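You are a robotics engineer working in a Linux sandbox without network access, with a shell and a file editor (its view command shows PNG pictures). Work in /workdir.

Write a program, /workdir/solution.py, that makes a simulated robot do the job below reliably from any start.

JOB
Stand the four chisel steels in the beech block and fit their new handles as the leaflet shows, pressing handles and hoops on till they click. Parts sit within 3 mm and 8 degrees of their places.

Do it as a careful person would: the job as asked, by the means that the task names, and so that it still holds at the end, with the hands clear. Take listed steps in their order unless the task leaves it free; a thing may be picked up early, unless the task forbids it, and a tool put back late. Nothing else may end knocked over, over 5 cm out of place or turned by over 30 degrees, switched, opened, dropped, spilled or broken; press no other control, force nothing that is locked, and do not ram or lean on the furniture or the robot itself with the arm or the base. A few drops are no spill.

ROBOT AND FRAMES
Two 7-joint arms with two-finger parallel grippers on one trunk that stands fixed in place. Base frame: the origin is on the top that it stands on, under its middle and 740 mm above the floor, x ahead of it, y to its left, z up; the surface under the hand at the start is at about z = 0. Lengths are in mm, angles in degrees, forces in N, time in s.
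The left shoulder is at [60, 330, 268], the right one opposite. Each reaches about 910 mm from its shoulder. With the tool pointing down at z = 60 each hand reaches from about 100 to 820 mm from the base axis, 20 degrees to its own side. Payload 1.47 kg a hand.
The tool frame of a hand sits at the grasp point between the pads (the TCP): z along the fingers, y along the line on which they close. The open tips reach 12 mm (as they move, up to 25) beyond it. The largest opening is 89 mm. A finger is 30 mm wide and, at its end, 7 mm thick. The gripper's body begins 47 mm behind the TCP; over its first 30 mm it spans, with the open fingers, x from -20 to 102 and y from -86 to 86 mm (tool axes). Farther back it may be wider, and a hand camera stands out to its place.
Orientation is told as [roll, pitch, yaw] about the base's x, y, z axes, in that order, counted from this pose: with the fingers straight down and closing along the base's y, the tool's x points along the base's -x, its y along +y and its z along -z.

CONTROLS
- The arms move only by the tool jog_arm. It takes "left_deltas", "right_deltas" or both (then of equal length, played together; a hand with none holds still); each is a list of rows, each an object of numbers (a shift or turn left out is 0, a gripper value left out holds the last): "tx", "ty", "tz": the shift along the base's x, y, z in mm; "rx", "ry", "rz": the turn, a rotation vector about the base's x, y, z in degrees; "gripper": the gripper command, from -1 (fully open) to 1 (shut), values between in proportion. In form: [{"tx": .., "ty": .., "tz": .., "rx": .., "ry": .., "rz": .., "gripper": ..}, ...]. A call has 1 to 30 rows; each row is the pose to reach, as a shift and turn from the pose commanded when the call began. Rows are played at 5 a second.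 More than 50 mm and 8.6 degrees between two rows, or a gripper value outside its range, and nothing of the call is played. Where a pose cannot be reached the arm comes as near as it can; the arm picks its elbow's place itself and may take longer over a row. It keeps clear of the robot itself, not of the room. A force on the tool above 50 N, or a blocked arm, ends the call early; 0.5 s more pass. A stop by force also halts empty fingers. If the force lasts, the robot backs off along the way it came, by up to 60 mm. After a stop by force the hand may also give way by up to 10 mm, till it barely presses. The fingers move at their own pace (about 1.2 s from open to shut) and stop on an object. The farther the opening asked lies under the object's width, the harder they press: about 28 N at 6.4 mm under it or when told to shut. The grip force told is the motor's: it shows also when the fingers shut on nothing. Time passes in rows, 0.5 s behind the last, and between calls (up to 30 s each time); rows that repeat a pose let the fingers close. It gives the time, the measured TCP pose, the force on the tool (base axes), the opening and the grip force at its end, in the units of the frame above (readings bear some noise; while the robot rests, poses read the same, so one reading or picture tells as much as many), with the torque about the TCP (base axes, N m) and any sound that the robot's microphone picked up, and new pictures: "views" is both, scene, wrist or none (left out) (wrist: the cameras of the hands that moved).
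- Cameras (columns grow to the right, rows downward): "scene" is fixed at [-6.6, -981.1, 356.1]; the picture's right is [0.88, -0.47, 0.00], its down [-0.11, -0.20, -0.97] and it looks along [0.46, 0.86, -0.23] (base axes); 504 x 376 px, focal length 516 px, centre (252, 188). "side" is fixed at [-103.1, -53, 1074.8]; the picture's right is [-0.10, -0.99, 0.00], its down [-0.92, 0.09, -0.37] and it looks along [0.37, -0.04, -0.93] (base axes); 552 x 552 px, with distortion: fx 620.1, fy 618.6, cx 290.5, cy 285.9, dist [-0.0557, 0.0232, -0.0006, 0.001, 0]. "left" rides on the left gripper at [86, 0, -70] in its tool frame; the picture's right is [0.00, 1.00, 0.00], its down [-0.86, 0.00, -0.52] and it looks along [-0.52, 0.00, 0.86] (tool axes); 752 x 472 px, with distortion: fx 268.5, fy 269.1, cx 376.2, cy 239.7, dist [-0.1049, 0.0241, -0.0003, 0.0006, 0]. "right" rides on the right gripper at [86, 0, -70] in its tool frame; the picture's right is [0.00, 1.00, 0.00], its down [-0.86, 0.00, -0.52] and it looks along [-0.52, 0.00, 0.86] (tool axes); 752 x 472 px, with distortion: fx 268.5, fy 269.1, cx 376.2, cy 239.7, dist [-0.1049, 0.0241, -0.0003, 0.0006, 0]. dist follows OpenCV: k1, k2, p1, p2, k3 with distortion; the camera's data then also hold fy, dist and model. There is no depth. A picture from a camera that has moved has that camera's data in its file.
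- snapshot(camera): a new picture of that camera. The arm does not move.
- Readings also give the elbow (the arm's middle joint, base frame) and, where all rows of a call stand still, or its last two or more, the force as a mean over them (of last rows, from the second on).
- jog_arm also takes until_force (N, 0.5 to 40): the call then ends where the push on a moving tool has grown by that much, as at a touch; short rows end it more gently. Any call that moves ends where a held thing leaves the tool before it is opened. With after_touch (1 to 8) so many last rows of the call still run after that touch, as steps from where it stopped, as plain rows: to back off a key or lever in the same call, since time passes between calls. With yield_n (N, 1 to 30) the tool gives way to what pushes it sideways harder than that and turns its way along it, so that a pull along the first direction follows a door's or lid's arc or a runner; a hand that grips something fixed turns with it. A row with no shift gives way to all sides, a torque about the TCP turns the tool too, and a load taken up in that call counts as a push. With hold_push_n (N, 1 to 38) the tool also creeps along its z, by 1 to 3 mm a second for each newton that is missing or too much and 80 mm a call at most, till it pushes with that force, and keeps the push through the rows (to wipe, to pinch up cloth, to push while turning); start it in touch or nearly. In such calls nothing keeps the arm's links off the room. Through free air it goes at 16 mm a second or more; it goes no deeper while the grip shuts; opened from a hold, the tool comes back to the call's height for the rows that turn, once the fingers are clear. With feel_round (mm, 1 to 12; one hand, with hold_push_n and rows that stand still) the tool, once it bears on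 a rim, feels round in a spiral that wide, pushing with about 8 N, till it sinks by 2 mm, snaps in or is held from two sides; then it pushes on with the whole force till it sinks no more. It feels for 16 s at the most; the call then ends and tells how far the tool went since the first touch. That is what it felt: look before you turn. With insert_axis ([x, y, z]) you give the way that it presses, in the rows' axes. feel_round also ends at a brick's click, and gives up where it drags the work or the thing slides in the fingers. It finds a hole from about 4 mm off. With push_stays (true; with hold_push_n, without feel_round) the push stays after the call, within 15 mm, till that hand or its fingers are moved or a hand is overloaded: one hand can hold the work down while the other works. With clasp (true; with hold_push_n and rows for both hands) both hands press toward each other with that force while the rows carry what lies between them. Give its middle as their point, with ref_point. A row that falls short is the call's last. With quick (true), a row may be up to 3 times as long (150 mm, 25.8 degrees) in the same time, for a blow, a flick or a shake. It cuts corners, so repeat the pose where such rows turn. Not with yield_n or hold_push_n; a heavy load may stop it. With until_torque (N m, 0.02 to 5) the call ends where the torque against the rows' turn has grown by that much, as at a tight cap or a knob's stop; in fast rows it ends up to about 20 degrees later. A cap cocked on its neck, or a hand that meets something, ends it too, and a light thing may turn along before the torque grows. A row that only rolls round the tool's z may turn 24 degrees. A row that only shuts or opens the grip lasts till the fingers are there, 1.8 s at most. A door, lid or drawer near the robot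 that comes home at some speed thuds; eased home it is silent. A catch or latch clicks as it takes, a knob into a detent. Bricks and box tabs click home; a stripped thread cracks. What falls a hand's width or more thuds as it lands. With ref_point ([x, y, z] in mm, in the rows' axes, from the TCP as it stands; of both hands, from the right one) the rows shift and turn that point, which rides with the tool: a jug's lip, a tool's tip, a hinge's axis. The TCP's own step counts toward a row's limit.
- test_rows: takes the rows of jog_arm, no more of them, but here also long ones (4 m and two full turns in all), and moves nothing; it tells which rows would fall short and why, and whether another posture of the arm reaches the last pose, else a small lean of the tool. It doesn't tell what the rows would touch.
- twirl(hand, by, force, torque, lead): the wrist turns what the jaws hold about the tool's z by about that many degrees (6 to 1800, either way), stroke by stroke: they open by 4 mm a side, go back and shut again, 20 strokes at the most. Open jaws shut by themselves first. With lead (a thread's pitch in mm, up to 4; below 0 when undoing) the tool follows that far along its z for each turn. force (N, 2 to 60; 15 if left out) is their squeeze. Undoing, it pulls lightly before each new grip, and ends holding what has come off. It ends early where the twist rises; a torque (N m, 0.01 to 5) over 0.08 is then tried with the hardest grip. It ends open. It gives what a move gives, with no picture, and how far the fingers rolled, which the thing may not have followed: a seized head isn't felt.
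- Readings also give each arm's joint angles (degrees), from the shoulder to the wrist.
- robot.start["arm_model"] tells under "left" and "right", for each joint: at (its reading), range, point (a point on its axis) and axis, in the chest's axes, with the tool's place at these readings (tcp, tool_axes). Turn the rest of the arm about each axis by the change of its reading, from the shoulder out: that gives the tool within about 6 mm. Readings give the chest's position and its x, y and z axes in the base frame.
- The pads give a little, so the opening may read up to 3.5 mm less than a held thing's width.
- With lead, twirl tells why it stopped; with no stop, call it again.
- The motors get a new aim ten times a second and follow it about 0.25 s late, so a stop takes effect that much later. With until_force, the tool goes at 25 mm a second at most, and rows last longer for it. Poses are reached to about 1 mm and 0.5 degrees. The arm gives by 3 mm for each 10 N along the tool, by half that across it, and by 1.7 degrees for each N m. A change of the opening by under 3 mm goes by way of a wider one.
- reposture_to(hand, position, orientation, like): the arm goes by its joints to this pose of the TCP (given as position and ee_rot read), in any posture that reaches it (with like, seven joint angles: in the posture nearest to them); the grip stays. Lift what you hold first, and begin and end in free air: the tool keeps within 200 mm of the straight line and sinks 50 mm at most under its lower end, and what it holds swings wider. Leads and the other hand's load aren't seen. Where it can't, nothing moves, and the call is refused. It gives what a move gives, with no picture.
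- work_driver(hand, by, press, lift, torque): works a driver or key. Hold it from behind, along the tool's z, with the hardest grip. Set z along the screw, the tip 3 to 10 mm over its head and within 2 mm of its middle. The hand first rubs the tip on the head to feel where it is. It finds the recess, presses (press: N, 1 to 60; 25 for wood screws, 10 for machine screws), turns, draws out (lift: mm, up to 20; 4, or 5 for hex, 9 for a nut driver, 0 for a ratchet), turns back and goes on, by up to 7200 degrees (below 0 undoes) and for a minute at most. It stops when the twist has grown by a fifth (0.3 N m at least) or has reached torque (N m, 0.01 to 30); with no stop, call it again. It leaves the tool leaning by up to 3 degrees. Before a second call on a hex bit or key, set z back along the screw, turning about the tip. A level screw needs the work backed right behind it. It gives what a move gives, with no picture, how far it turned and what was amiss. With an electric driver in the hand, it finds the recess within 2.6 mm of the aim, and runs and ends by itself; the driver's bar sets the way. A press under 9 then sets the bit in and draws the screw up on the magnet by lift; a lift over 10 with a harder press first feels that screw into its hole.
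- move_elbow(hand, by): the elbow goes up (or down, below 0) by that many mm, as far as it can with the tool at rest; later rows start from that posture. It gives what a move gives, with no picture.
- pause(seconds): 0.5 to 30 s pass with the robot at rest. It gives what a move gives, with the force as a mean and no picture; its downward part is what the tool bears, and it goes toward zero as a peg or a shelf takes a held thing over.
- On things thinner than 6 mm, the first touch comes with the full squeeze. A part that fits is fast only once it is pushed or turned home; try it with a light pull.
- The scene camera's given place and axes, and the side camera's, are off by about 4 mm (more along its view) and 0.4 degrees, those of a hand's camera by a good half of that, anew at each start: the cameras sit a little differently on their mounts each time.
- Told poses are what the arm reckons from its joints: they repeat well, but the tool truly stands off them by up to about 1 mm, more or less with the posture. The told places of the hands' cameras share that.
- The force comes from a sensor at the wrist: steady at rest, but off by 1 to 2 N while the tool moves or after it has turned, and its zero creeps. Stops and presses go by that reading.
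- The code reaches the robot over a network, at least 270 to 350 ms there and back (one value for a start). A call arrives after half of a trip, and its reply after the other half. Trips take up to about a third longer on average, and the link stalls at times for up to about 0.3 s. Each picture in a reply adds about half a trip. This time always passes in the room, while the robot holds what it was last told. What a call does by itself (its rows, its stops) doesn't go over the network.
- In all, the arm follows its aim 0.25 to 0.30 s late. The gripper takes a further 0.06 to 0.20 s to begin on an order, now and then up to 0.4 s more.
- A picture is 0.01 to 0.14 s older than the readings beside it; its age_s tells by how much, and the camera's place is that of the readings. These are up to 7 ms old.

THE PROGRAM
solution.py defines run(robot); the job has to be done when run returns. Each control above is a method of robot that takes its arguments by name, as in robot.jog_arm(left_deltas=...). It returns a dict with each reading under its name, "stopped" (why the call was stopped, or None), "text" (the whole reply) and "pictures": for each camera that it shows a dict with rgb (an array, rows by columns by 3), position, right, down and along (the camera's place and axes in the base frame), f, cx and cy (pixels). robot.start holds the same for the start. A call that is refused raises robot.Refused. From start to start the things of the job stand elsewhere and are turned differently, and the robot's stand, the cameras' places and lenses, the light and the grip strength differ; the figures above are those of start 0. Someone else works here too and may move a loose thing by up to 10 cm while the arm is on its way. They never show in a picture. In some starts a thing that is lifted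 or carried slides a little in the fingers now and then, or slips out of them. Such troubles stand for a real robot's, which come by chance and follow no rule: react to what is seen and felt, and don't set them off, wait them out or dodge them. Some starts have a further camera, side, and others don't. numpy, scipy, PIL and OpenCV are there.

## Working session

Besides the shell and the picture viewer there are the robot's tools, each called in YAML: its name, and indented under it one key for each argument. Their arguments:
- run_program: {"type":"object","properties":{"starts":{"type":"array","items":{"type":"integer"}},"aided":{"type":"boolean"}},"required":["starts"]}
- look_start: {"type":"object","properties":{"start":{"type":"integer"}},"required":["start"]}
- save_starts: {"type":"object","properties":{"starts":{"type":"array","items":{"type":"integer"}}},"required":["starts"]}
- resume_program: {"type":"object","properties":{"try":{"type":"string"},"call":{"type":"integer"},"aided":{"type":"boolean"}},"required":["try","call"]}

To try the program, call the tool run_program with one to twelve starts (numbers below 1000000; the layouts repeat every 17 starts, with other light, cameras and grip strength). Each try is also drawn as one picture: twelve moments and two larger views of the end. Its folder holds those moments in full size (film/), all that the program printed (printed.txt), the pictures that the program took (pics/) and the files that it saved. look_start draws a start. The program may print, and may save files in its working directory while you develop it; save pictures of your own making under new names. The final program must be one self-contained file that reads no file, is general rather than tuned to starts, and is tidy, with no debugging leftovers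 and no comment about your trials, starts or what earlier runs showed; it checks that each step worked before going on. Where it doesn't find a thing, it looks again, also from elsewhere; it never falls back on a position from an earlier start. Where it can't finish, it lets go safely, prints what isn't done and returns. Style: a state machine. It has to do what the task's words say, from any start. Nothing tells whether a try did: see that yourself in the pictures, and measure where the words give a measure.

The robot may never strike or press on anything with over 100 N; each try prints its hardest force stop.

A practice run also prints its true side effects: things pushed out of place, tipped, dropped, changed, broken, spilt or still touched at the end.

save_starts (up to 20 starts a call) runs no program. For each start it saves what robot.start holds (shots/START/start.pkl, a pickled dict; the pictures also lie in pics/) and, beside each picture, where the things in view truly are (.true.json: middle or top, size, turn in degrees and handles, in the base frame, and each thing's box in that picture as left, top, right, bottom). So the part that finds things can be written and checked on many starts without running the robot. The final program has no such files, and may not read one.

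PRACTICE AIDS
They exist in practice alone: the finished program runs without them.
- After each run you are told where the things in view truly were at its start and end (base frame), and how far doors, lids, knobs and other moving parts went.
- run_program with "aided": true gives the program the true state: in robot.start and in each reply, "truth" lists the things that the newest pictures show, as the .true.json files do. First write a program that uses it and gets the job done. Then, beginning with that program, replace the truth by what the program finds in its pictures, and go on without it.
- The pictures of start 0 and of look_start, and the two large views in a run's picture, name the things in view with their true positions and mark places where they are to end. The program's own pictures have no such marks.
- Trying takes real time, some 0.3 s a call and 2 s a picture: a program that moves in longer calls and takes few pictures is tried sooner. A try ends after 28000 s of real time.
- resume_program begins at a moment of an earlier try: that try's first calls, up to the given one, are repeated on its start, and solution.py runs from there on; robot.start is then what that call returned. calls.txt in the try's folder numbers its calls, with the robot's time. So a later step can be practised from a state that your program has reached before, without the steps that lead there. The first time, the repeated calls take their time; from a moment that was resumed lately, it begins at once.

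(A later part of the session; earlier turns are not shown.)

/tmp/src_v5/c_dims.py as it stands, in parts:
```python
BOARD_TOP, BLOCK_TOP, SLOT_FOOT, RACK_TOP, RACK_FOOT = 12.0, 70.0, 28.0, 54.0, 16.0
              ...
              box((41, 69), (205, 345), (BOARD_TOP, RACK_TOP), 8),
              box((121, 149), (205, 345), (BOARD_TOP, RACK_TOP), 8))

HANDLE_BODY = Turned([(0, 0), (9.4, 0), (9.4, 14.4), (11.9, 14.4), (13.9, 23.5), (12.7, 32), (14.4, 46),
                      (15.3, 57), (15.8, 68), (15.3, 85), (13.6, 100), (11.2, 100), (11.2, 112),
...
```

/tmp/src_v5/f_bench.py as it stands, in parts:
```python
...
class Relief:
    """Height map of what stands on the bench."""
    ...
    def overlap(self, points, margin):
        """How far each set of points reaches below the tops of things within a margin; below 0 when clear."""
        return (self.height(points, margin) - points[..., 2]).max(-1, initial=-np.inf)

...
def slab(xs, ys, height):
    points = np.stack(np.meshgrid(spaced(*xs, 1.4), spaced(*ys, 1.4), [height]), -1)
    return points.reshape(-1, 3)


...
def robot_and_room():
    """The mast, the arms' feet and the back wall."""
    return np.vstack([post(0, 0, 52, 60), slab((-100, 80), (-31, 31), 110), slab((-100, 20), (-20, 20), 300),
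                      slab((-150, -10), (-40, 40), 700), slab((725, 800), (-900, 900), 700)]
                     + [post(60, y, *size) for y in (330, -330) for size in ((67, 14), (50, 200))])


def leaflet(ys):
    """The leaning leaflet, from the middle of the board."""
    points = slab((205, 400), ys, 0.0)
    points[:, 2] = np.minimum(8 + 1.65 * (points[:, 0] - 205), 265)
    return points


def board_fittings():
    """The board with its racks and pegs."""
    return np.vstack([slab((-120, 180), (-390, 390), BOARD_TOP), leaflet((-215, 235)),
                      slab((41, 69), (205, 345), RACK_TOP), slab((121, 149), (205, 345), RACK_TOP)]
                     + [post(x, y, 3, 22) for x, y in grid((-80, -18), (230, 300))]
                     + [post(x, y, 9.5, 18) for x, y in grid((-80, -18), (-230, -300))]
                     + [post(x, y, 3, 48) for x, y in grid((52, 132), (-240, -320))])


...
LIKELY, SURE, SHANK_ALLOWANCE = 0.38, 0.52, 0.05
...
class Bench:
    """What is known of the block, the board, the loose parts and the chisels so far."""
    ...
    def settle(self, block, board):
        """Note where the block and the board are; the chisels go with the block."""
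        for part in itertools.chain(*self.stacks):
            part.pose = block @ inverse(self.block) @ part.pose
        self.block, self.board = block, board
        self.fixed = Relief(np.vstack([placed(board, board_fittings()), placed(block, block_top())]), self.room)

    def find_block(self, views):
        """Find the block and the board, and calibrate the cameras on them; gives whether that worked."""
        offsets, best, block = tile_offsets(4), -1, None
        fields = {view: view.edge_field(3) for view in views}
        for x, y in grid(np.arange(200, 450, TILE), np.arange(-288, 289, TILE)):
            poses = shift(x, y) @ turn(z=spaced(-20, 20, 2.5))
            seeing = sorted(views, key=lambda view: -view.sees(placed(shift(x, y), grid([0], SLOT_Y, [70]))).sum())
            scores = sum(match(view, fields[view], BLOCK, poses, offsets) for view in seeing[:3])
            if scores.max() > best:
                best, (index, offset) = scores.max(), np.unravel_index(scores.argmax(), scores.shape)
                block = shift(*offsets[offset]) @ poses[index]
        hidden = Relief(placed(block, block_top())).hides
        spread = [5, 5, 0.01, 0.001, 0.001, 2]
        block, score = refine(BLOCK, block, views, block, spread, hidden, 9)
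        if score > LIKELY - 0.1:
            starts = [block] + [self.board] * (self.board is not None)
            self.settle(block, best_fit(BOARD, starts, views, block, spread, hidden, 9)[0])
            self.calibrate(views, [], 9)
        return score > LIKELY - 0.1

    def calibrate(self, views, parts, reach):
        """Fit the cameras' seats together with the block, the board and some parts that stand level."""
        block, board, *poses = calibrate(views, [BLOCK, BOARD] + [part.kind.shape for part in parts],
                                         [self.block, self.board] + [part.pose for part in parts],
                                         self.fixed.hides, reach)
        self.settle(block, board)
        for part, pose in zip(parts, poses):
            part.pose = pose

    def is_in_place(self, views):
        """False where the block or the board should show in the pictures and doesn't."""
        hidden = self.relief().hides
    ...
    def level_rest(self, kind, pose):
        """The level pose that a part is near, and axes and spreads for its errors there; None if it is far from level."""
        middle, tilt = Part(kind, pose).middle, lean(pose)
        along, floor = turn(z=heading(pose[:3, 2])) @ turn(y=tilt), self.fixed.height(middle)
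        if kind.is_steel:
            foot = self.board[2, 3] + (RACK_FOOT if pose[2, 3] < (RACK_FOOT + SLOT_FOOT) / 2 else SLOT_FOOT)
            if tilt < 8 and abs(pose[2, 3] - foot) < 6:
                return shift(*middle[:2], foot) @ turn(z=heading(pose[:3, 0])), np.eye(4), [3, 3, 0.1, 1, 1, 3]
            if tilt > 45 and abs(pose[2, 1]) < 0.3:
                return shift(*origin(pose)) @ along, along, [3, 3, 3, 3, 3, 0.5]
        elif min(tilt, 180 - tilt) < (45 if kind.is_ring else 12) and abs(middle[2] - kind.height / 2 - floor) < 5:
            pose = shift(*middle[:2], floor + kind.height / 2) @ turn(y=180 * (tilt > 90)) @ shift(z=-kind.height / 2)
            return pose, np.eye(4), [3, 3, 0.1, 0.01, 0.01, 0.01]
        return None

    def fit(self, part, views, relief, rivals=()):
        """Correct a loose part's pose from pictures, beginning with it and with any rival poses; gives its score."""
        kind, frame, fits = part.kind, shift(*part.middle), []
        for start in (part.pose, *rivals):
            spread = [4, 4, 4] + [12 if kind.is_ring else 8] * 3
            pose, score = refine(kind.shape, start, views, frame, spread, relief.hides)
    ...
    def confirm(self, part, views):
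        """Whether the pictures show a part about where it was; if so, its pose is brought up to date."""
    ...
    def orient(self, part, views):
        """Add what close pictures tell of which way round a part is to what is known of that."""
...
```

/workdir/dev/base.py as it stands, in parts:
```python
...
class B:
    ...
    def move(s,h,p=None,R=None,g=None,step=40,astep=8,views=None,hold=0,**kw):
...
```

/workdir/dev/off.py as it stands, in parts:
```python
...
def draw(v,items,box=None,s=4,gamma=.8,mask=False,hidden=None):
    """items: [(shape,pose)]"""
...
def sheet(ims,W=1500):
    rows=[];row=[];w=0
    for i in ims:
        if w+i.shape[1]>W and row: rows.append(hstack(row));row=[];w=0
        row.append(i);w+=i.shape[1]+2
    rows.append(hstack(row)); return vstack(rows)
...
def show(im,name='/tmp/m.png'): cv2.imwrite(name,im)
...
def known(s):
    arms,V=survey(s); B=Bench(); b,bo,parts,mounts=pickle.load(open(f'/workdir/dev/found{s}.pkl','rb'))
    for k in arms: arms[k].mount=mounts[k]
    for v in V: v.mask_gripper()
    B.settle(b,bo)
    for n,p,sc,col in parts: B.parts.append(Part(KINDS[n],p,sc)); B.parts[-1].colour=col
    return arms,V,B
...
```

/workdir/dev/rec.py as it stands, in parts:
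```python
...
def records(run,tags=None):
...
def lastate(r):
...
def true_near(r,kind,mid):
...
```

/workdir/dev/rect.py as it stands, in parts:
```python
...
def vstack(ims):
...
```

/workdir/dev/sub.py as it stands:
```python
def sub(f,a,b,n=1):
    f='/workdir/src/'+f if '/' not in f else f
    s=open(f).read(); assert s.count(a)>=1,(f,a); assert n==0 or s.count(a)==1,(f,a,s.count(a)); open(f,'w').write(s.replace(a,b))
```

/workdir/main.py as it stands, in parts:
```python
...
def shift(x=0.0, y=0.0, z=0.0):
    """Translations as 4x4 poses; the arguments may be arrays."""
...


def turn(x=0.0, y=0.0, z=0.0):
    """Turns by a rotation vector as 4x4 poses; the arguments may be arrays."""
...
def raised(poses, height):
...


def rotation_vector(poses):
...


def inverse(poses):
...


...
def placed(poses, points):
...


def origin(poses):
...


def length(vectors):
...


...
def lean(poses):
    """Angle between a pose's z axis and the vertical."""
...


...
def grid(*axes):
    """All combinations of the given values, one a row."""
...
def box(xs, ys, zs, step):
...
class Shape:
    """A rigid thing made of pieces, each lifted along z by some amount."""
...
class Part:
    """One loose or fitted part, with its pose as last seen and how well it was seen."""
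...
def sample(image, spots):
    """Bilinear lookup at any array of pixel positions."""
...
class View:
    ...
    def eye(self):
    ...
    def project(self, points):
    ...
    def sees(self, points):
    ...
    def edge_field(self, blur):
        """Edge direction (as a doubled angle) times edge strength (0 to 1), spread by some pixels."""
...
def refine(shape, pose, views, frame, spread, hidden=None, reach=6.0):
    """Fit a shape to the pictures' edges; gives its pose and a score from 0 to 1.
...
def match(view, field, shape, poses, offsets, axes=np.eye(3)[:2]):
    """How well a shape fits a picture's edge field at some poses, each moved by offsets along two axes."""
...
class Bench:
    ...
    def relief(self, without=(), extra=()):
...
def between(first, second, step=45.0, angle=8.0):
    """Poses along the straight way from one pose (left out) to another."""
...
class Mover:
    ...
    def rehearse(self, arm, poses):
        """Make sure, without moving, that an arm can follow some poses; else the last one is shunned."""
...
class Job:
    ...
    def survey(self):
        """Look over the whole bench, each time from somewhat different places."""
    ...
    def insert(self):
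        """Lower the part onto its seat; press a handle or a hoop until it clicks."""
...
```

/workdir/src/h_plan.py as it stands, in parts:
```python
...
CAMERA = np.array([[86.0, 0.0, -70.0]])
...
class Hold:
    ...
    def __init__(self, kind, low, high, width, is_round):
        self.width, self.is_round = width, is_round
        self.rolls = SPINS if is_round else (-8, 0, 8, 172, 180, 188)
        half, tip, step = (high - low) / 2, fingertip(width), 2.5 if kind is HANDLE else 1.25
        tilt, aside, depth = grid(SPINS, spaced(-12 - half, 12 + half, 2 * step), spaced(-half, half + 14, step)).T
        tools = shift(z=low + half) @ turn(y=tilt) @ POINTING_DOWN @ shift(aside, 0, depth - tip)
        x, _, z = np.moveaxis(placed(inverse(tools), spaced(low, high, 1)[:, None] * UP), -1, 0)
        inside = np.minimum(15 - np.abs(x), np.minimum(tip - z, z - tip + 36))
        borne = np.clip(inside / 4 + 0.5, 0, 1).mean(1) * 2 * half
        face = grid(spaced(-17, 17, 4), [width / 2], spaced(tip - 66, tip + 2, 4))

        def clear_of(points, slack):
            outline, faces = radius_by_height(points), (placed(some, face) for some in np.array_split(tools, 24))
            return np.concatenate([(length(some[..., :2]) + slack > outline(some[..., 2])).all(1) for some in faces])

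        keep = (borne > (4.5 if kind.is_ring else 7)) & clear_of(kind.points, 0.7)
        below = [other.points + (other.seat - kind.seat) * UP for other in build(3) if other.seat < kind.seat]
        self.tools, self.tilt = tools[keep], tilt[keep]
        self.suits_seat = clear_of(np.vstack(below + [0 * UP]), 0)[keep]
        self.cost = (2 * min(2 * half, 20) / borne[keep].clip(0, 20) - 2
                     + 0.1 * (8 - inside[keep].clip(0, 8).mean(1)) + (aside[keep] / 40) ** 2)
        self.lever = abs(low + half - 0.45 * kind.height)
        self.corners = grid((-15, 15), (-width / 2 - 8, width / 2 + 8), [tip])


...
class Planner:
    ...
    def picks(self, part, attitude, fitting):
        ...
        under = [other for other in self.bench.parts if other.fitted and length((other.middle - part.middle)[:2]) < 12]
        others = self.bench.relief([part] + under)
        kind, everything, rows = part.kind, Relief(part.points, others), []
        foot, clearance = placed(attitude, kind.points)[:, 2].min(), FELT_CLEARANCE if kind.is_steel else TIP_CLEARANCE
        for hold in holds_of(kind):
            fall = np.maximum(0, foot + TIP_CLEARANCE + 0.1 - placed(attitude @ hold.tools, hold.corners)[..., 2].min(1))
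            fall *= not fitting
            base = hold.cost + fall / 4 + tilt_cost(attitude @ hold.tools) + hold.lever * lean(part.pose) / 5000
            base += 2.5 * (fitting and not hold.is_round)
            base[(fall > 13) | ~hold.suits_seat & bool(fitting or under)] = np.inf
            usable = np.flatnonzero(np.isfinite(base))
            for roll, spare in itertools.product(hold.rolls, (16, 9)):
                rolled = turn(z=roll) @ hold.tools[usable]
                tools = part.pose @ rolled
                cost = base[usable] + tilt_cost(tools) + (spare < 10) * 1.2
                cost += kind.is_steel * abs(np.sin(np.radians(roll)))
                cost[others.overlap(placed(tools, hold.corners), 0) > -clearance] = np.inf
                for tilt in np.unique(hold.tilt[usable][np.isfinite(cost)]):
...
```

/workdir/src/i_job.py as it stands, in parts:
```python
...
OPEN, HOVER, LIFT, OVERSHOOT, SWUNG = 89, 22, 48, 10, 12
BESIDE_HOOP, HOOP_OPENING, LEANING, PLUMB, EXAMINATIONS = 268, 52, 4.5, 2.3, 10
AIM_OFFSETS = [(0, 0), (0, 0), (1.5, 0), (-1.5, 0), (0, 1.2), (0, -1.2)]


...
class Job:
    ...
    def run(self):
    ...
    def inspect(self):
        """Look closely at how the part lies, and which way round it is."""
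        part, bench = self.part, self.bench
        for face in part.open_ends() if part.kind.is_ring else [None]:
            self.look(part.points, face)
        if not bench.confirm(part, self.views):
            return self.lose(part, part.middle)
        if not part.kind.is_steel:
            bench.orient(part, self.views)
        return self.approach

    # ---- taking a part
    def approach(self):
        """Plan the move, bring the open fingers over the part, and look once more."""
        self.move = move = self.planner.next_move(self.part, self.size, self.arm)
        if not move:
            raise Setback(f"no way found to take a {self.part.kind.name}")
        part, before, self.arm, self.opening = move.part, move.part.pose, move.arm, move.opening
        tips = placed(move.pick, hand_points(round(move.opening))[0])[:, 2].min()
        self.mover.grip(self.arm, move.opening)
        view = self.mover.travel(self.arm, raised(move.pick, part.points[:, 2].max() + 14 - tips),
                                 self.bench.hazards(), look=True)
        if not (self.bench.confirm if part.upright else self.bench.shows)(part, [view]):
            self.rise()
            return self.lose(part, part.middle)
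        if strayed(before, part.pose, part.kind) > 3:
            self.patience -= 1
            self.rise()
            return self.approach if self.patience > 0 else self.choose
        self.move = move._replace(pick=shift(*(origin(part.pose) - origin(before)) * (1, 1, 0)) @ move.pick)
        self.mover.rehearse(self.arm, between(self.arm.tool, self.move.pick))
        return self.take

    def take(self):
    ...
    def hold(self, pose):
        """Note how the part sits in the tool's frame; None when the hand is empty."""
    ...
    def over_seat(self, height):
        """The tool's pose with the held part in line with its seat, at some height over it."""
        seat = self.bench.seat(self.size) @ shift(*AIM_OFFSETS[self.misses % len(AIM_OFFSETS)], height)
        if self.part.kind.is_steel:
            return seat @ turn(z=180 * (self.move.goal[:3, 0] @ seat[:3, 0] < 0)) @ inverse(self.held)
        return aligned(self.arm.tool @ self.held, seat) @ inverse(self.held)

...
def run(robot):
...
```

View /tmp/m.png

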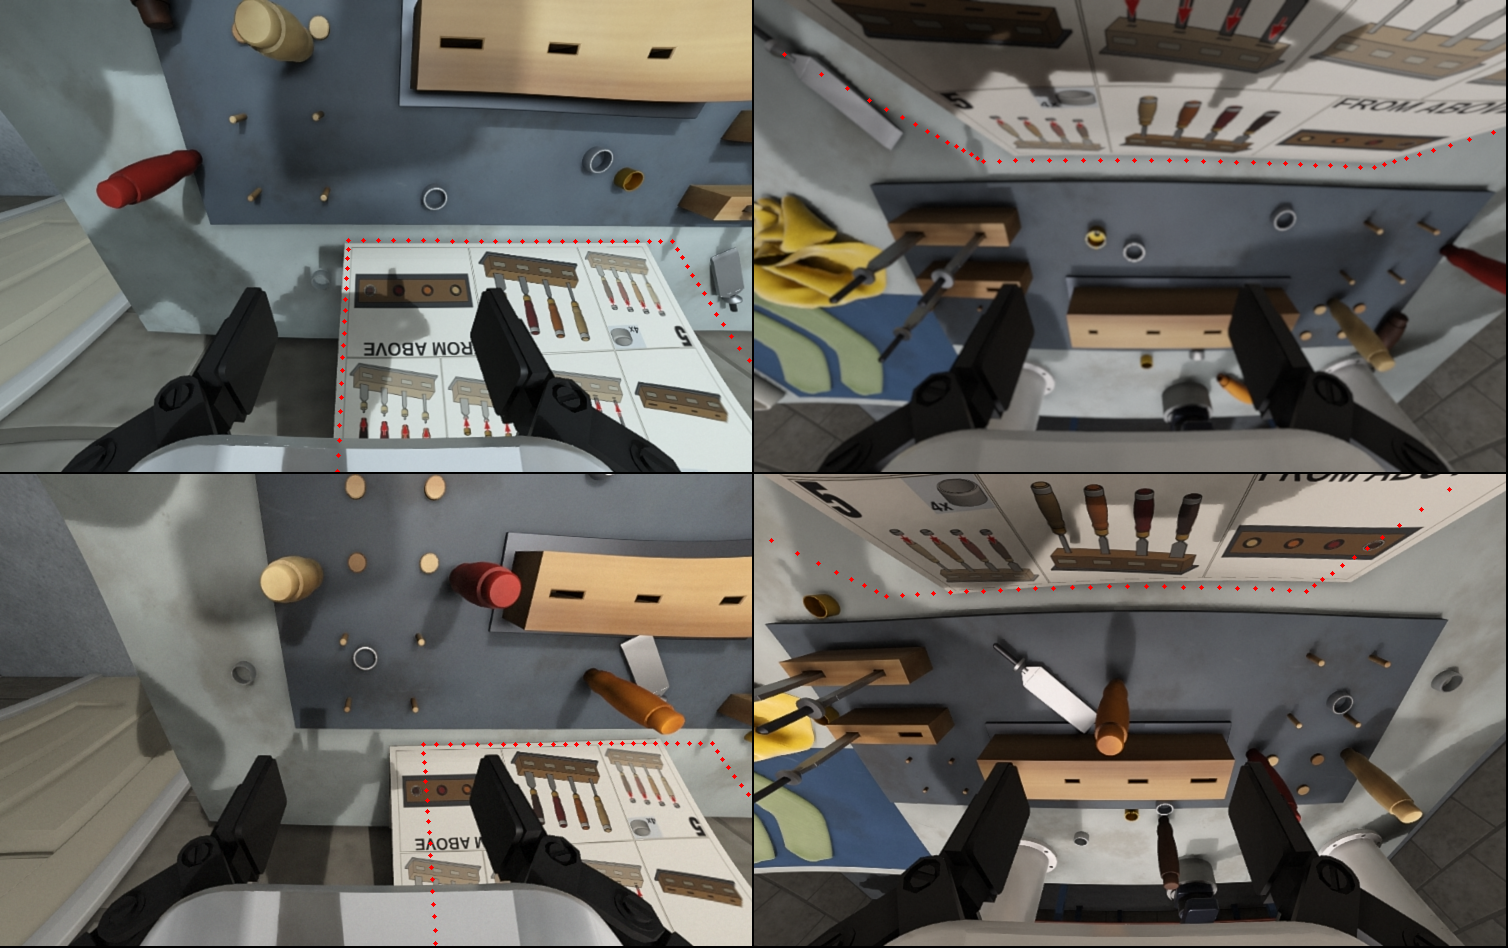

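```bash
cd /workdir/dev; ls -d ../runs/*_start{34,35,36,37,38,39,40,41,42,43,44,45,46,47,48,49,50} | tr '\n' ' '; cat t_find.py | head -30; cat > t_leaf.py <<'E'
from rec import *
from multiprocessing import Pool
cv2.setNumThreads(1)
def sh(w,L): return Shape(box((0,1),(-w/2,w/2),(0,L),14))
def one(s):
    arms,V,B=known(s); V=V[:14]; F={v:v.edge_field(3) for v in V}
    S=sh(450,300); base=B.board@shift(208,0,3)@turn(y=31); off=grid(np.arange(-30,31,3),np.arange(-120,121,3))
    V.sort(key=lambda v:-v.sees(placed(base,grid([0],[-225,0,225],[0,100,200]))).sum()); V=V[:6]
    sc=sum(match(v,F[v],S,base[None],off)[0] for v in V); p=shift(*off[sc.argmax()])@base; out=[]
    for w,L in itertools.product((430,440,450,460),(300,)):
        q,c=refine(sh(w,L),p,V,p,[8,8,3,1,6,1],B.relief().hides,12); m=inverse(B.board)@q; out.append((c,w,L,origin(m),rotation_vector(m)))
    c,w,L,o,r=max(out,key=lambda o:o[0])
    return '%d board %s %.2f w%d %s %s'%(s%17,origin(B.board)[:2].round(),c,w,o.round(),r.round(1))
for l in Pool(2).imap(one,range(34,51)): print(l)
E
python3 t_leaf.py
```

```text
../runs/013_start34 ../runs/013_start35 ../runs/013_start36 ../runs/013_start37 ../runs/013_start38 ../runs/013_start39 ../runs/013_start40 ../runs/013_start41 ../runs/013_start42 ../runs/014_start43 ../runs/014_start44 ../runs/014_start45 ../runs/014_start46 ../runs/014_start47 ../runs/014_start48 ../runs/014_start49 ../runs/014_start50 from off import *
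import resource
AREA=np.array([[0,576],[-576,576]])
for s in map(int,sys.argv[1:]):
    t=time.process_time(); arms,V=survey(s); B=Bench(); ok=B.find_block(V); L=layout(s); t1=time.process_time()
    B.review(V,AREA,False); B.calibrate(V,[p for p in B.parts if p.upright and p.score>SURE and not p.kind.is_steel],4); P=B.parts
    line=[s,ok,B.is_in_place(V[:4]),'%.0f+%.0fs'%(t1-t,time.process_time()-t1)]
    for kinds,nm in (([HANDLE],'handle'),([FERRULE],'ferrule'),(STEELS,'chisel'),([HOOP],'hoop')):
        T=[x for x in L if nm in x['name']]; C=np.array([x['centre'] for x in T]); o=[]; hit=set(); lo=1
        for p in [p for p in P if p.kind in kinds]:
            d=length(C-p.middle); j=d.argmin()
            if d[j]<12:
                hit.add(j); lo=min(lo,p.score)
                if d[j]>3 or abs(lean(p.pose)-T[j]['tilt'])>4: o.append('(d%d %d/%d)'%(d[j],lean(p.pose),T[j]['tilt']))
            else: o.append('FALSE%.2f@%d,%d,%d'%(p.score,*p.middle))
        line+=['|',nm[:3],'%.2f'%lo,*o,*['MISS%s'%T[j]['centre'] for j in range(len(T)) if j not in hit]]
    rel=B.fixed
    line+=['sh']+['%.2f'%refine(Shape(SHANK),p.pose,B.best_views(p,V,rel),p.pose,[.2]*6,rel.hides,1)[1] for p in P if p.kind.is_steel]
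    print(*line,resource.getrusage(0).ru_maxrss//1024,flush=True); pickle.dump((B.block,B.board,[(p.kind.name,p.pose,p.score,p.colour) for p in B.parts],{k:a.mount for k,a in arms.items()}),open(f'/workdir/dev/found{s}.pkl','wb'))
0 board [333. -99.] 0.45 w460 [180.  10.  11.] [-0.1 33.1 -0.1]
1 board [285. 151.] 0.61 w430 [207. -13.   2.] [ 0.5 30.3  1. ]
2 board [335.   0.] 0.58 w430 [186.   4.   1.] [-1.3 30.8 -0.8]
3 board [335.  -0.] 0.40 w460 [181.  -1.  10.] [-0.1 33.2  0.1]
4 board [334.   0.] 0.51 w450 [182.  -0.   9.] [-0.2 32.2 -0.1]
5 board [ 335. -100.] 0.42 w440 [185.  80.   6.] [-0.4 31.9 -0.3]
6 board [335.   0.] 0.54 w440 [182.   0.   9.] [ 0.  31.4 -0. ]
7 board [ 334. -100.] 0.54 w450 [183. -10.   7.] [-1.1 35.4 -1.2]
8 board [285.  50.] 0.47 w450 [185. -26.   3.] [-0.1 30.4 -0. ]
9 board [334. 151.] 0.50 w450 [180. -40.  12.] [-0.  34.6  0. ]
10 board [ 335. -100.] 0.54 w430 [209.  -7.   4.] [ 0.1 30.2  0.5]
11 board [284.   0.] 0.49 w450 [185.  11.   3.] [-0.1 30.7 -0. ]
12 board [335.  99.] 0.45 w430 [185.  15.   6.] [ 0.2 38.2  0.1]
13 board [335. 100.] 0.52 w450 [205. -12.   3.] [-0.6 30.4 -0.1]
14 board [ 286. -150.] 0.51 w460 [182.  14.   8.] [ 0.  30.6  0.1]
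15 board [334. -50.] 0.49 w460 [181.   6.  10.] [ 0.  32.3  0.2]
16 board [285.  50.] 0.53 w450 [183. -30.   8.] [-0.1 32.   0. ]
```

```bash
cd /workdir/dev; cat > t_leaf2.py <<'E'
from rec import *
from multiprocessing import Pool
cv2.setNumThreads(1)
def one(s):
    arms,V,B=known(s); V=V[:14]; base=B.board@shift(208,0,3)@turn(y=30)
    g=np.stack(np.meshgrid([0],np.arange(360,-361,-2.),np.arange(340,-41,-2.),indexing='ij'),-1)[0].swapaxes(0,1); P=placed(base,g.reshape(-1,3))
    acc=0;W=0
    for v in V:
        d=v.eye-P; w=v.sees(P)*np.clip(-(d@base[:3,0])/length(d),0,1)**4*(300/length(d))**4; acc=acc+w[:,None]*sample(v.rgb,v.project(P)); W=W+w
    im=(acc/(W[:,None]+1e-9)).reshape(g.shape).astype(np.uint8)[:,:,::-1].copy()
    for y in range(-300,301,100): cv2.line(im,((360-y)//2,170),((360-y)//2,190),(0,0,255),1)
    cv2.line(im,(0,170),(10,170),(0,0,255)); cv2.putText(im,'%d y%d'%(s%17,B.board[1,3]),(2,12),0,.45,(0,0,255),1)
    return im
show(sheet(Pool(2).map(one,range(34,51)),1500))
E
python3 t_leaf2.py
```

```text
(no output)
```

View /tmp/m.png

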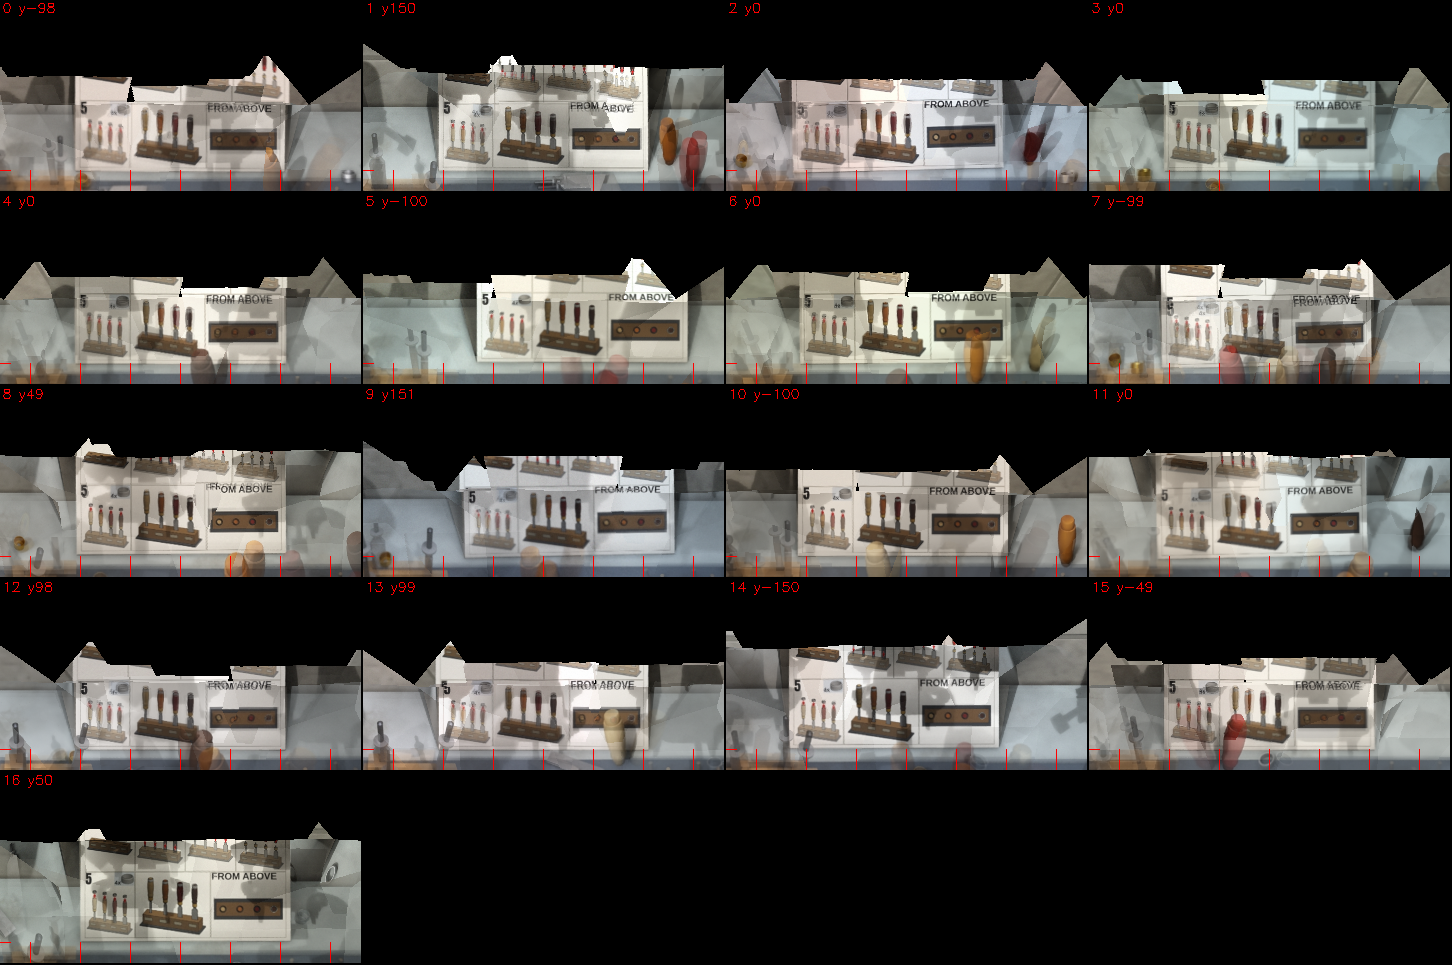

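```bash
cd /workdir; cp -r src /tmp/src_v6; python3 - <<'E'
import sys; sys.path.insert(0,'dev')
from sub import sub
sub('c_dims.py','''              box((121, 149), (205, 345), (BOARD_TOP, RACK_TOP), 8))
''','''              box((121, 149), (205, 345), (BOARD_TOP, RACK_TOP), 8))
LEAFLET = Shape(box((0, 1), (-210, 210), (0, 297), 14), box((0, 1), (-200, -62), (42, 82), 6))  # and its darkest figure
''')
sub('f_bench.py','''    return np.vstack([slab((-120, 180), (-390, 390), BOARD_TOP), leaflet((-215, 235)),
''','''    return np.vstack([slab((-120, 180), (-390, 390), BOARD_TOP),
''')
sub('f_bench.py','''    """The leaning leaflet, from the middle of the board."""''','''    """The leaning leaflet, from the middle of the block."""''')
sub('f_bench.py','''            self.calibrate(views, [], 9)
        return score > LIKELY - 0.1
''','''            self.calibrate(views, [], 9)
            self.find_leaflet(fields)
        return score > LIKELY - 0.1

    def find_leaflet(self, fields):
        """Find where along the board's far edge the leaflet leans, given the pictures' edge fields."""
        places, offsets = self.board @ shift(0, np.arange(-240, 241, 24)), grid(range(-9, 10, 3), range(-12, 12, 3))
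        poses = places @ shift(208, 0, 3) @ turn(y=30)
        scores = sum(match(view, field, LEAFLET, poses, offsets) for view, field in fields.items())
        index, offset = np.unravel_index(scores.argmax(), scores.shape)
        place = shift(*offsets[offset]) @ places[index]
        self.room = Relief(np.vstack([robot_and_room(), placed(place, leaflet((-220, 220)))]))
        self.settle(self.block, self.board)
''')
E
bash dev/build.sh; cd dev; cat > t_leaf3.py <<'E'
from rec import *
from multiprocessing import Pool
cv2.setNumThreads(1)
def one(s):
    arms,V=survey(s); V=V[:14]; B=Bench(); keep={}
    fl=B.find_leaflet
    def f(fields):
        t=time.process_time()
        places, offsets = B.board @ shift(0, np.arange(-240, 241, 24)), grid(range(-9, 10, 3), range(-12, 12, 3))
        poses = places @ shift(208, 0, 3) @ turn(y=30)
        sc = sum(match(view, field, LEAFLET, poses, offsets) for view, field in fields.items())
        i,o=np.unravel_index(sc.argmax(), sc.shape); far=np.abs(np.arange(len(sc))-i)>1
        keep['t']='%d (%d) x%d y%d best %.2f next %.2f %.1fs'%(s,s%17,offsets[o][0],offsets[o][1]-240+24*i,sc.max(),sc[far].max(),time.process_time()-t)
    B.find_leaflet=f; B.find_block(V); return keep['t']
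print('\n'.join(Pool(2).map(one,list(range(34,51))+[77,78,79,80,81,82,83,84,87,92])))
E
python3 t_leaf3.py
```

```text
34 (0) x-3 y0 best 5.34 next 2.50 0.1s
35 (1) x-3 y0 best 4.83 next 2.97 0.1s
36 (2) x3 y18 best 4.00 next 2.41 0.1s
37 (3) x-3 y0 best 4.40 next 2.29 0.0s
38 (4) x-3 y0 best 4.51 next 2.42 0.1s
39 (5) x3 y-78 best 4.58 next 2.56 0.1s
40 (6) x0 y3 best 4.09 next 2.43 0.1s
41 (7) x-3 y6 best 3.73 next 1.73 0.0s
42 (8) x6 y-3 best 4.59 next 2.64 0.1s
43 (9) x3 y-51 best 4.44 next 2.14 0.1s
44 (10) x0 y9 best 5.07 next 2.72 0.1s
45 (11) x0 y15 best 4.17 next 2.32 0.1s
46 (12) x-3 y0 best 4.86 next 1.96 0.1s
47 (13) x-3 y0 best 5.31 next 2.29 0.0s
48 (14) x3 y24 best 5.20 next 2.46 0.1s
49 (15) x-3 y0 best 4.74 next 2.21 0.0s
50 (16) x3 y-9 best 4.77 next 2.63 0.1s
77 (9) x3 y-51 best 3.99 next 1.92 0.1s
78 (10) x0 y9 best 4.45 next 2.23 0.1s
79 (11) x0 y15 best 4.22 next 2.38 0.1s
80 (12) x-3 y0 best 5.38 next 2.32 0.1s
81 (13) x-3 y0 best 5.31 next 2.42 0.0s
82 (14) x3 y24 best 5.23 next 2.56 0.0s
83 (15) x-3 y0 best 4.93 next 2.19 0.0s
84 (16) x0 y-9 best 4.80 next 2.66 0.1s
87 (2) x3 y18 best 3.72 next 2.21 0.1s
92 (7) x-3 y6 best 3.67 next 1.71 0.1s
```

```bash
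cd /workdir; python3 - <<'E'
import sys; sys.path.insert(0,'dev')
from sub import sub
sub('f_bench.py','''            return pose, np.eye(4), [3, 3, 0.1, 0.01, 0.01, 0.01]
        return None
''','''            return pose, np.eye(4), [3, 3, 0.1, 0.01, 0.01, 0.01]
        elif abs(tilt - kind.lying) < 12:
            pose = shift(*middle) @ along @ turn(y=kind.lying - tilt) @ shift(z=-kind.height / 2)
            sunk = self.fixed.overlap(placed(pose, kind.points), 0)
            if abs(sunk) < 5:
                return raised(pose, sunk), along, [0.5, 3, 3, 5, 0.5, 0.01]
        return None
''')
sub('i_job.py','''        if not part.kind.is_steel:
            bench.orient(part, self.views)
        return self.approach
''','''        if part.kind.is_steel:
            return self.approach
        bench.orient(part, self.views)
        return self.inspect if part.conviction < CONVINCED and len(self.views) < 5 else self.approach
''')
sub('i_job.py','''AIM_OFFSETS = [(0, 0), (0, 0), (1.5, 0), (-1.5, 0), (0, 1.2), (0, -1.2)]
''','''CONVINCED = 0.05  # by how much one way round must fit a part's pictures better than the other

# Shifts across and along the row, and rolls, that are tried in turn while a part misses its seat.
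AIM_OFFSETS = [(0, 0, 0), (0, 0, 0), (0, 1, 0), (0, -1, 0), (0, 0, 10), (0, 0, -10), (1.5, 0, 0), (-1.5, 0, 0)]
''')
sub('i_job.py','''        seat = self.bench.seat(self.size) @ shift(*AIM_OFFSETS[self.misses % len(AIM_OFFSETS)], height)
''','''        across, along, roll = AIM_OFFSETS[self.misses % len(AIM_OFFSETS)]
        seat = self.bench.seat(self.size) @ shift(across, along, height) @ turn(z=roll)
''')
sub('i_job.py','''        self.move = move._replace(pick=shift(*(origin(part.pose) - origin(before)) * (1, 1, 0)) @ move.pick)
        self.mover.rehearse(self.arm, between(self.arm.tool, self.move.pick))
        return self.take
''','''        pick = shift(*(origin(part.pose) - origin(before)) * (1, 1, 0)) @ move.pick
        self.move = move._replace(pick=pick)
        self.mover.rehearse(self.arm, np.concatenate([between(self.arm.tool, pick, 12),
                                                      between(pick, raised(pick, LIFT), 12)]))
        return self.take
''')
sub('h_plan.py','''        self.lever = abs''','''        self.hides_seat = (length(placed(self.tools, CAMERA)[:, 0, :2]) < 30) & (not kind.is_steel)
        self.lever = abs''')
sub('h_plan.py','''            base += 2.5 * (fitting and not hold.is_round)
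''','''            base += fitting * (2.5 * (not hold.is_round) + 9 * hold.hides_seat)
''')
E
bash dev/build.sh; cd dev; cat > t_ori4.py <<'E'
from rec import *
from multiprocessing import Pool
cv2.setNumThreads(1)
def one(run):
    out=[]
    for r in records(run,['orient']):
        k=r['K']
        if not 70<lean(r['pose'])<110 or not r['T']: continue
        B=lastate(r); P=min([q for q in B.parts if q.kind is k],key=lambda q:length(q.middle-Part(k,r['pose']).middle))
        B.confirm(P,r['V'][:1]); B.confirm(P,r['V']); P.conviction=0; ax=P.pose[:3,2]; B.orient(P,r['V']); t=true_near(r,k,P.middle)
        if t: out.append('%s %d %s %.2f conv %.2f %s same%d err %s lean %.0f/%.0f'%(run[-2:],r['n'],k.name,P.score,P.conviction,'FLIP'*int(ax@P.pose[:3,2]<0),P.pose[:3,2]@r['pose'][:3,2]>0,np.round(t['centre']-P.middle,1),lean(P.pose),t['tilt']))
    return out
print('\n'.join(sum(Pool(2).map(one,[os.path.basename(d[:-12]) for d in sorted(glob.glob('/workdir/runs/*/dbg/rec.pkl'))]),[])))
E
python3 t_ori4.py
```

```text
t3 93 30 mm steel 0.66 conv 0.57  same1 err [2.2 0.5 0. ] lean 89/89
t3 120 30 mm steel 0.59 conv 0.47  same1 err [0.1 0.5 1.7] lean 87/86
t3 142 30 mm steel 0.57 conv 0.44  same1 err [ 1.2  1.2 -0.3] lean 86/86
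t3 163 30 mm steel 0.61 conv 0.47  same1 err [-0.3  0.2  2.2] lean 87/86
t3 185 30 mm steel 0.57 conv 0.42  same1 err [ 1.1  1.2 -0.2] lean 86/86
t3 423 handle 0.69 conv 0.20  same1 err [-0.   0.5  0.9] lean 88/88
t3 455 handle 0.71 conv 0.17  same1 err [2.  1.3 0.3] lean 88/87
t3 603 hoop 0.67 conv 0.17  same1 err [0.1 0.6 1.3] lean 90/90
t5 97 30 mm steel 0.65 conv 0.50  same1 err [-0.4  0.5 -0.2] lean 94/94
t5 116 30 mm steel 0.52 conv 0.37  same1 err [-0.6  0.6  1. ] lean 86/86
t5 135 30 mm steel 0.65 conv 0.51  same1 err [-1.1 -0.   0.4] lean 86/86
t5 154 30 mm steel 0.52 conv 0.37  same1 err [-1.   0.7  0.6] lean 86/86
t5 173 30 mm steel 0.65 conv 0.51  same1 err [-1.1  0.8  0.5] lean 86/86
t5 192 30 mm steel 0.52 conv 0.38  same1 err [-0.7  0.9  0.5] lean 86/86
t5 211 30 mm steel 0.65 conv 0.51  same1 err [-0.7  0.1  0.7] lean 86/86
t5 230 30 mm steel 0.70 conv 0.55  same1 err [-0.6  0.5  0.9] lean 86/86
t5 249 30 mm steel 0.66 conv 0.52  same1 err [-0.5  0.8  0.7] lean 86/86
t5 334 ferrule 0.60 conv 0.02 FLIP same0 err [0.3 1.5 0.7] lean 90/90
t5 374 ferrule 0.59 conv 0.16  same1 err [0.  1.  0.6] lean 89/90
t5 422 handle 0.51 conv 0.05  same1 err [-0.9 -0.   1.1] lean 87/88
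51 294 handle 0.63 conv 0.16  same1 err [-0.2 -0.8  2.4] lean 87/88
51 319 handle 0.59 conv 0.09  same1 err [-0.  -0.7  2.7] lean 87/88
51 338 handle 0.63 conv 0.14  same1 err [-1.7  0.2  0.9] lean 88/88
64 258 ferrule 0.65 conv 0.17  same1 err [ 0.6 -0.9 -0.3] lean 90/90
64 304 handle 0.66 conv 0.24  same1 err [-0.4 -1.5  0.4] lean 88/88
68 227 handle 0.58 conv 0.15  same1 err [0.4 0.3 1.8] lean 88/88
68 246 handle 0.55 conv 0.12  same1 err [-0.6  1.2  0.2] lean 88/88
69 268 handle 0.62 conv 0.20  same1 err [ 0.6 -1.3  0.3] lean 88/87
70 193 handle 0.71 conv 0.22  same1 err [ 0.8 -0.2  2. ] lean 87/87
71 412 hoop 0.58 conv 0.15  same1 err [-0.1  0.2  0.8] lean 90/90
73 292 ferrule 0.61 conv 0.02 FLIP same1 err [-0.3  1.6  0.4] lean 90/90
73 336 handle 0.55 conv 0.03  same1 err [-0.3 -1.1  0.1] lean 88/88
74 528 hoop 0.66 conv 0.15  same1 err [-0.1 -0.4  0. ] lean 90/90
78 213 ferrule 0.62 conv 0.18  same1 err [-0.3 -0.3 -0.1] lean 90/90
81 258 handle 0.64 conv 0.24  same1 err [-0.5 -0.7  0. ] lean 88/88
83 224 handle 0.70 conv 0.20  same1 err [ 0.3 -0.2  0.8] lean 88/88
83 243 handle 0.74 conv 0.20  same1 err [0.9 0.7 0.7] lean 88/88
84 302 handle 0.65 conv 0.17  same1 err [-0.4  1.8  0.1] lean 88/88
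84 327 handle 0.73 conv 0.25  same1 err [-0.3  1.3  1.3] lean 88/88
87 252 handle 0.43 conv 0.02 FLIP same1 err [-1.2 -0.3  1.2] lean 94/87
92 332 handle 0.62 conv 0.13  same1 err [-0.6  0.6  0.4] lean 87/87
```

```bash
cd /workdir; python3 - <<'E'
import sys; sys.path.insert(0,'dev')
from sub import sub
sub('f_bench.py','''            sunk = self.fixed.overlap(placed(pose, kind.points), 0)
''','''            sunk = floor - placed(pose, kind.points)[:, 2].min()
''')
E
bash dev/build.sh; cd dev; python3 t_ori4.py | grep -v steel | awk '$6<0.12'; grep -n -B4 -A12 'orient ferrule lean 9\|orient ferrule lean 8' ../runs/026_start73/log.txt | cut -c1-150 | head -40
```

```text
t5 334 ferrule 0.60 conv 0.02 FLIP same0 err [0.3 1.5 0.7] lean 90/90
t5 422 handle 0.52 conv 0.06  same1 err [-1.  -0.1  0.3] lean 88/88
68 246 handle 0.54 conv 0.11  same1 err [-0.6  1.2  0.2] lean 88/88
73 292 ferrule 0.61 conv 0.02 FLIP same1 err [-0.3  1.6  0.4] lean 90/90
73 336 handle 0.55 conv 0.03  same1 err [-0.3 -1.1  0.1] lean 88/88
```

```bash
cd /workdir; grep -n 'orient' runs/02[356]_start73/log.txt | grep -v 'lean 0' | cut -c1-150; cd dev; python3 - <<'E'
from rec import *
ims=[]
for run in ('025_start73','026_start73'):
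  if not os.path.exists('/workdir/runs/%s/dbg/rec.pkl'%run): continue
  for r in records(run,['orient']):
    if r['n'] in(292,336):
        for v in r['V']: ims.append(draw(v,[(r['K'].shape,r['pose'])],s=5 if r['n']==292 else 2))
show(sheet(ims))
E
```

```text
runs/023_start73/log.txt:136:    orient ferrule lean 88 FLIPPED conv 0.00 -> 0.06 TRUE[-0.4  1.5  0.4] t90
runs/023_start73/log.txt:156:    orient handle lean 87  conv 0.00 -> 0.03 TRUE[-0. -1.  1.] t88Traceback (most recent call last):
  File "<stdin>", line 8, in <module>
  File "/workdir/dev/off.py", line 39, in sheet
    rows.append(hstack(row)); return vstack(rows)
                ~~~~~~^^^^^
  File "/workdir/dev/rect.py", line 20, in hstack
    w=max(i.shape[0] for i in ims); return np.hstack([np.pad(i,((0,w-i.shape[0]),(0,2),(0,0))) for i in ims])
ValueError: max() iterable argument is empty
```

View /tmp/m.png

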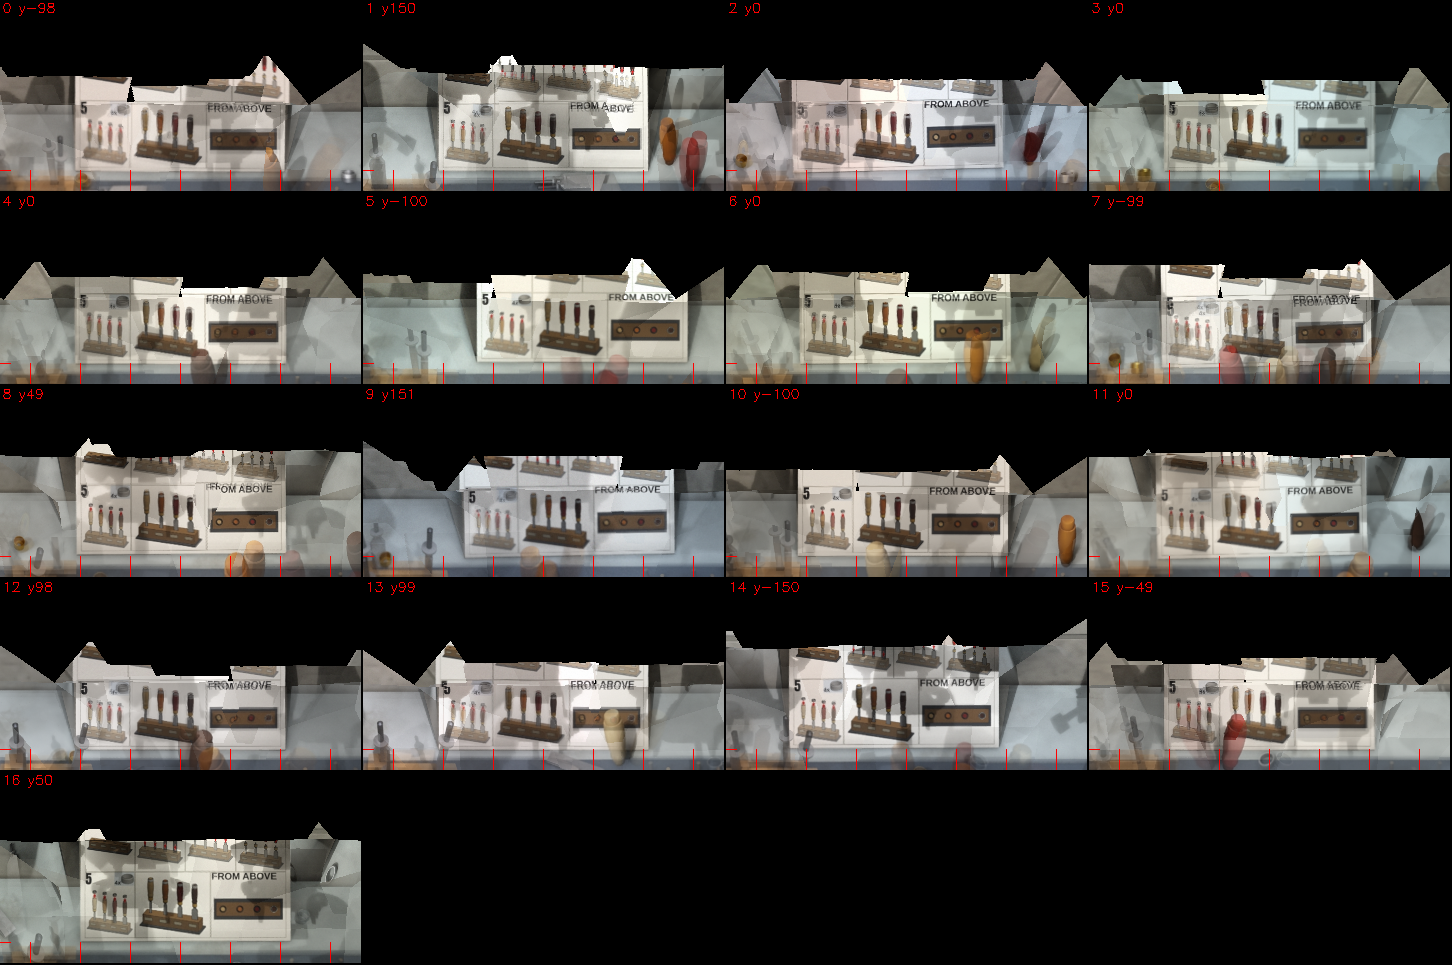

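```bash
cd /workdir/dev; python3 - <<'E'
from rec import *
ims=[]
for run in ('023_start73',):
  for r in records(run,['orient']):
    if r['n'] in(292,336):
        for v in r['V']: ims.append(draw(v,[(r['K'].shape,r['pose'])],s=4 if r['n']==292 else 2)); print(v.eye,r['pose'][:3,2],origin(r['pose']))
show(sheet(ims))
E
```

```text
[333.93 203.52 246.78] [0.03 1.   0.03] [271.11 295.51  11.43]
[317.9  227.8   92.92] [0.03 1.   0.03] [271.11 295.51  11.43]
[331.86 412.66  79.41] [0.03 1.   0.03] [271.11 295.51  11.43]
[ 99.08 -21.03 239.41] [-0.98  0.2   0.05] [ 213.07 -138.42   11.15]
[ 275.44 -127.73  239.7 ] [-0.98  0.2   0.05] [ 213.07 -138.42   11.15]
```

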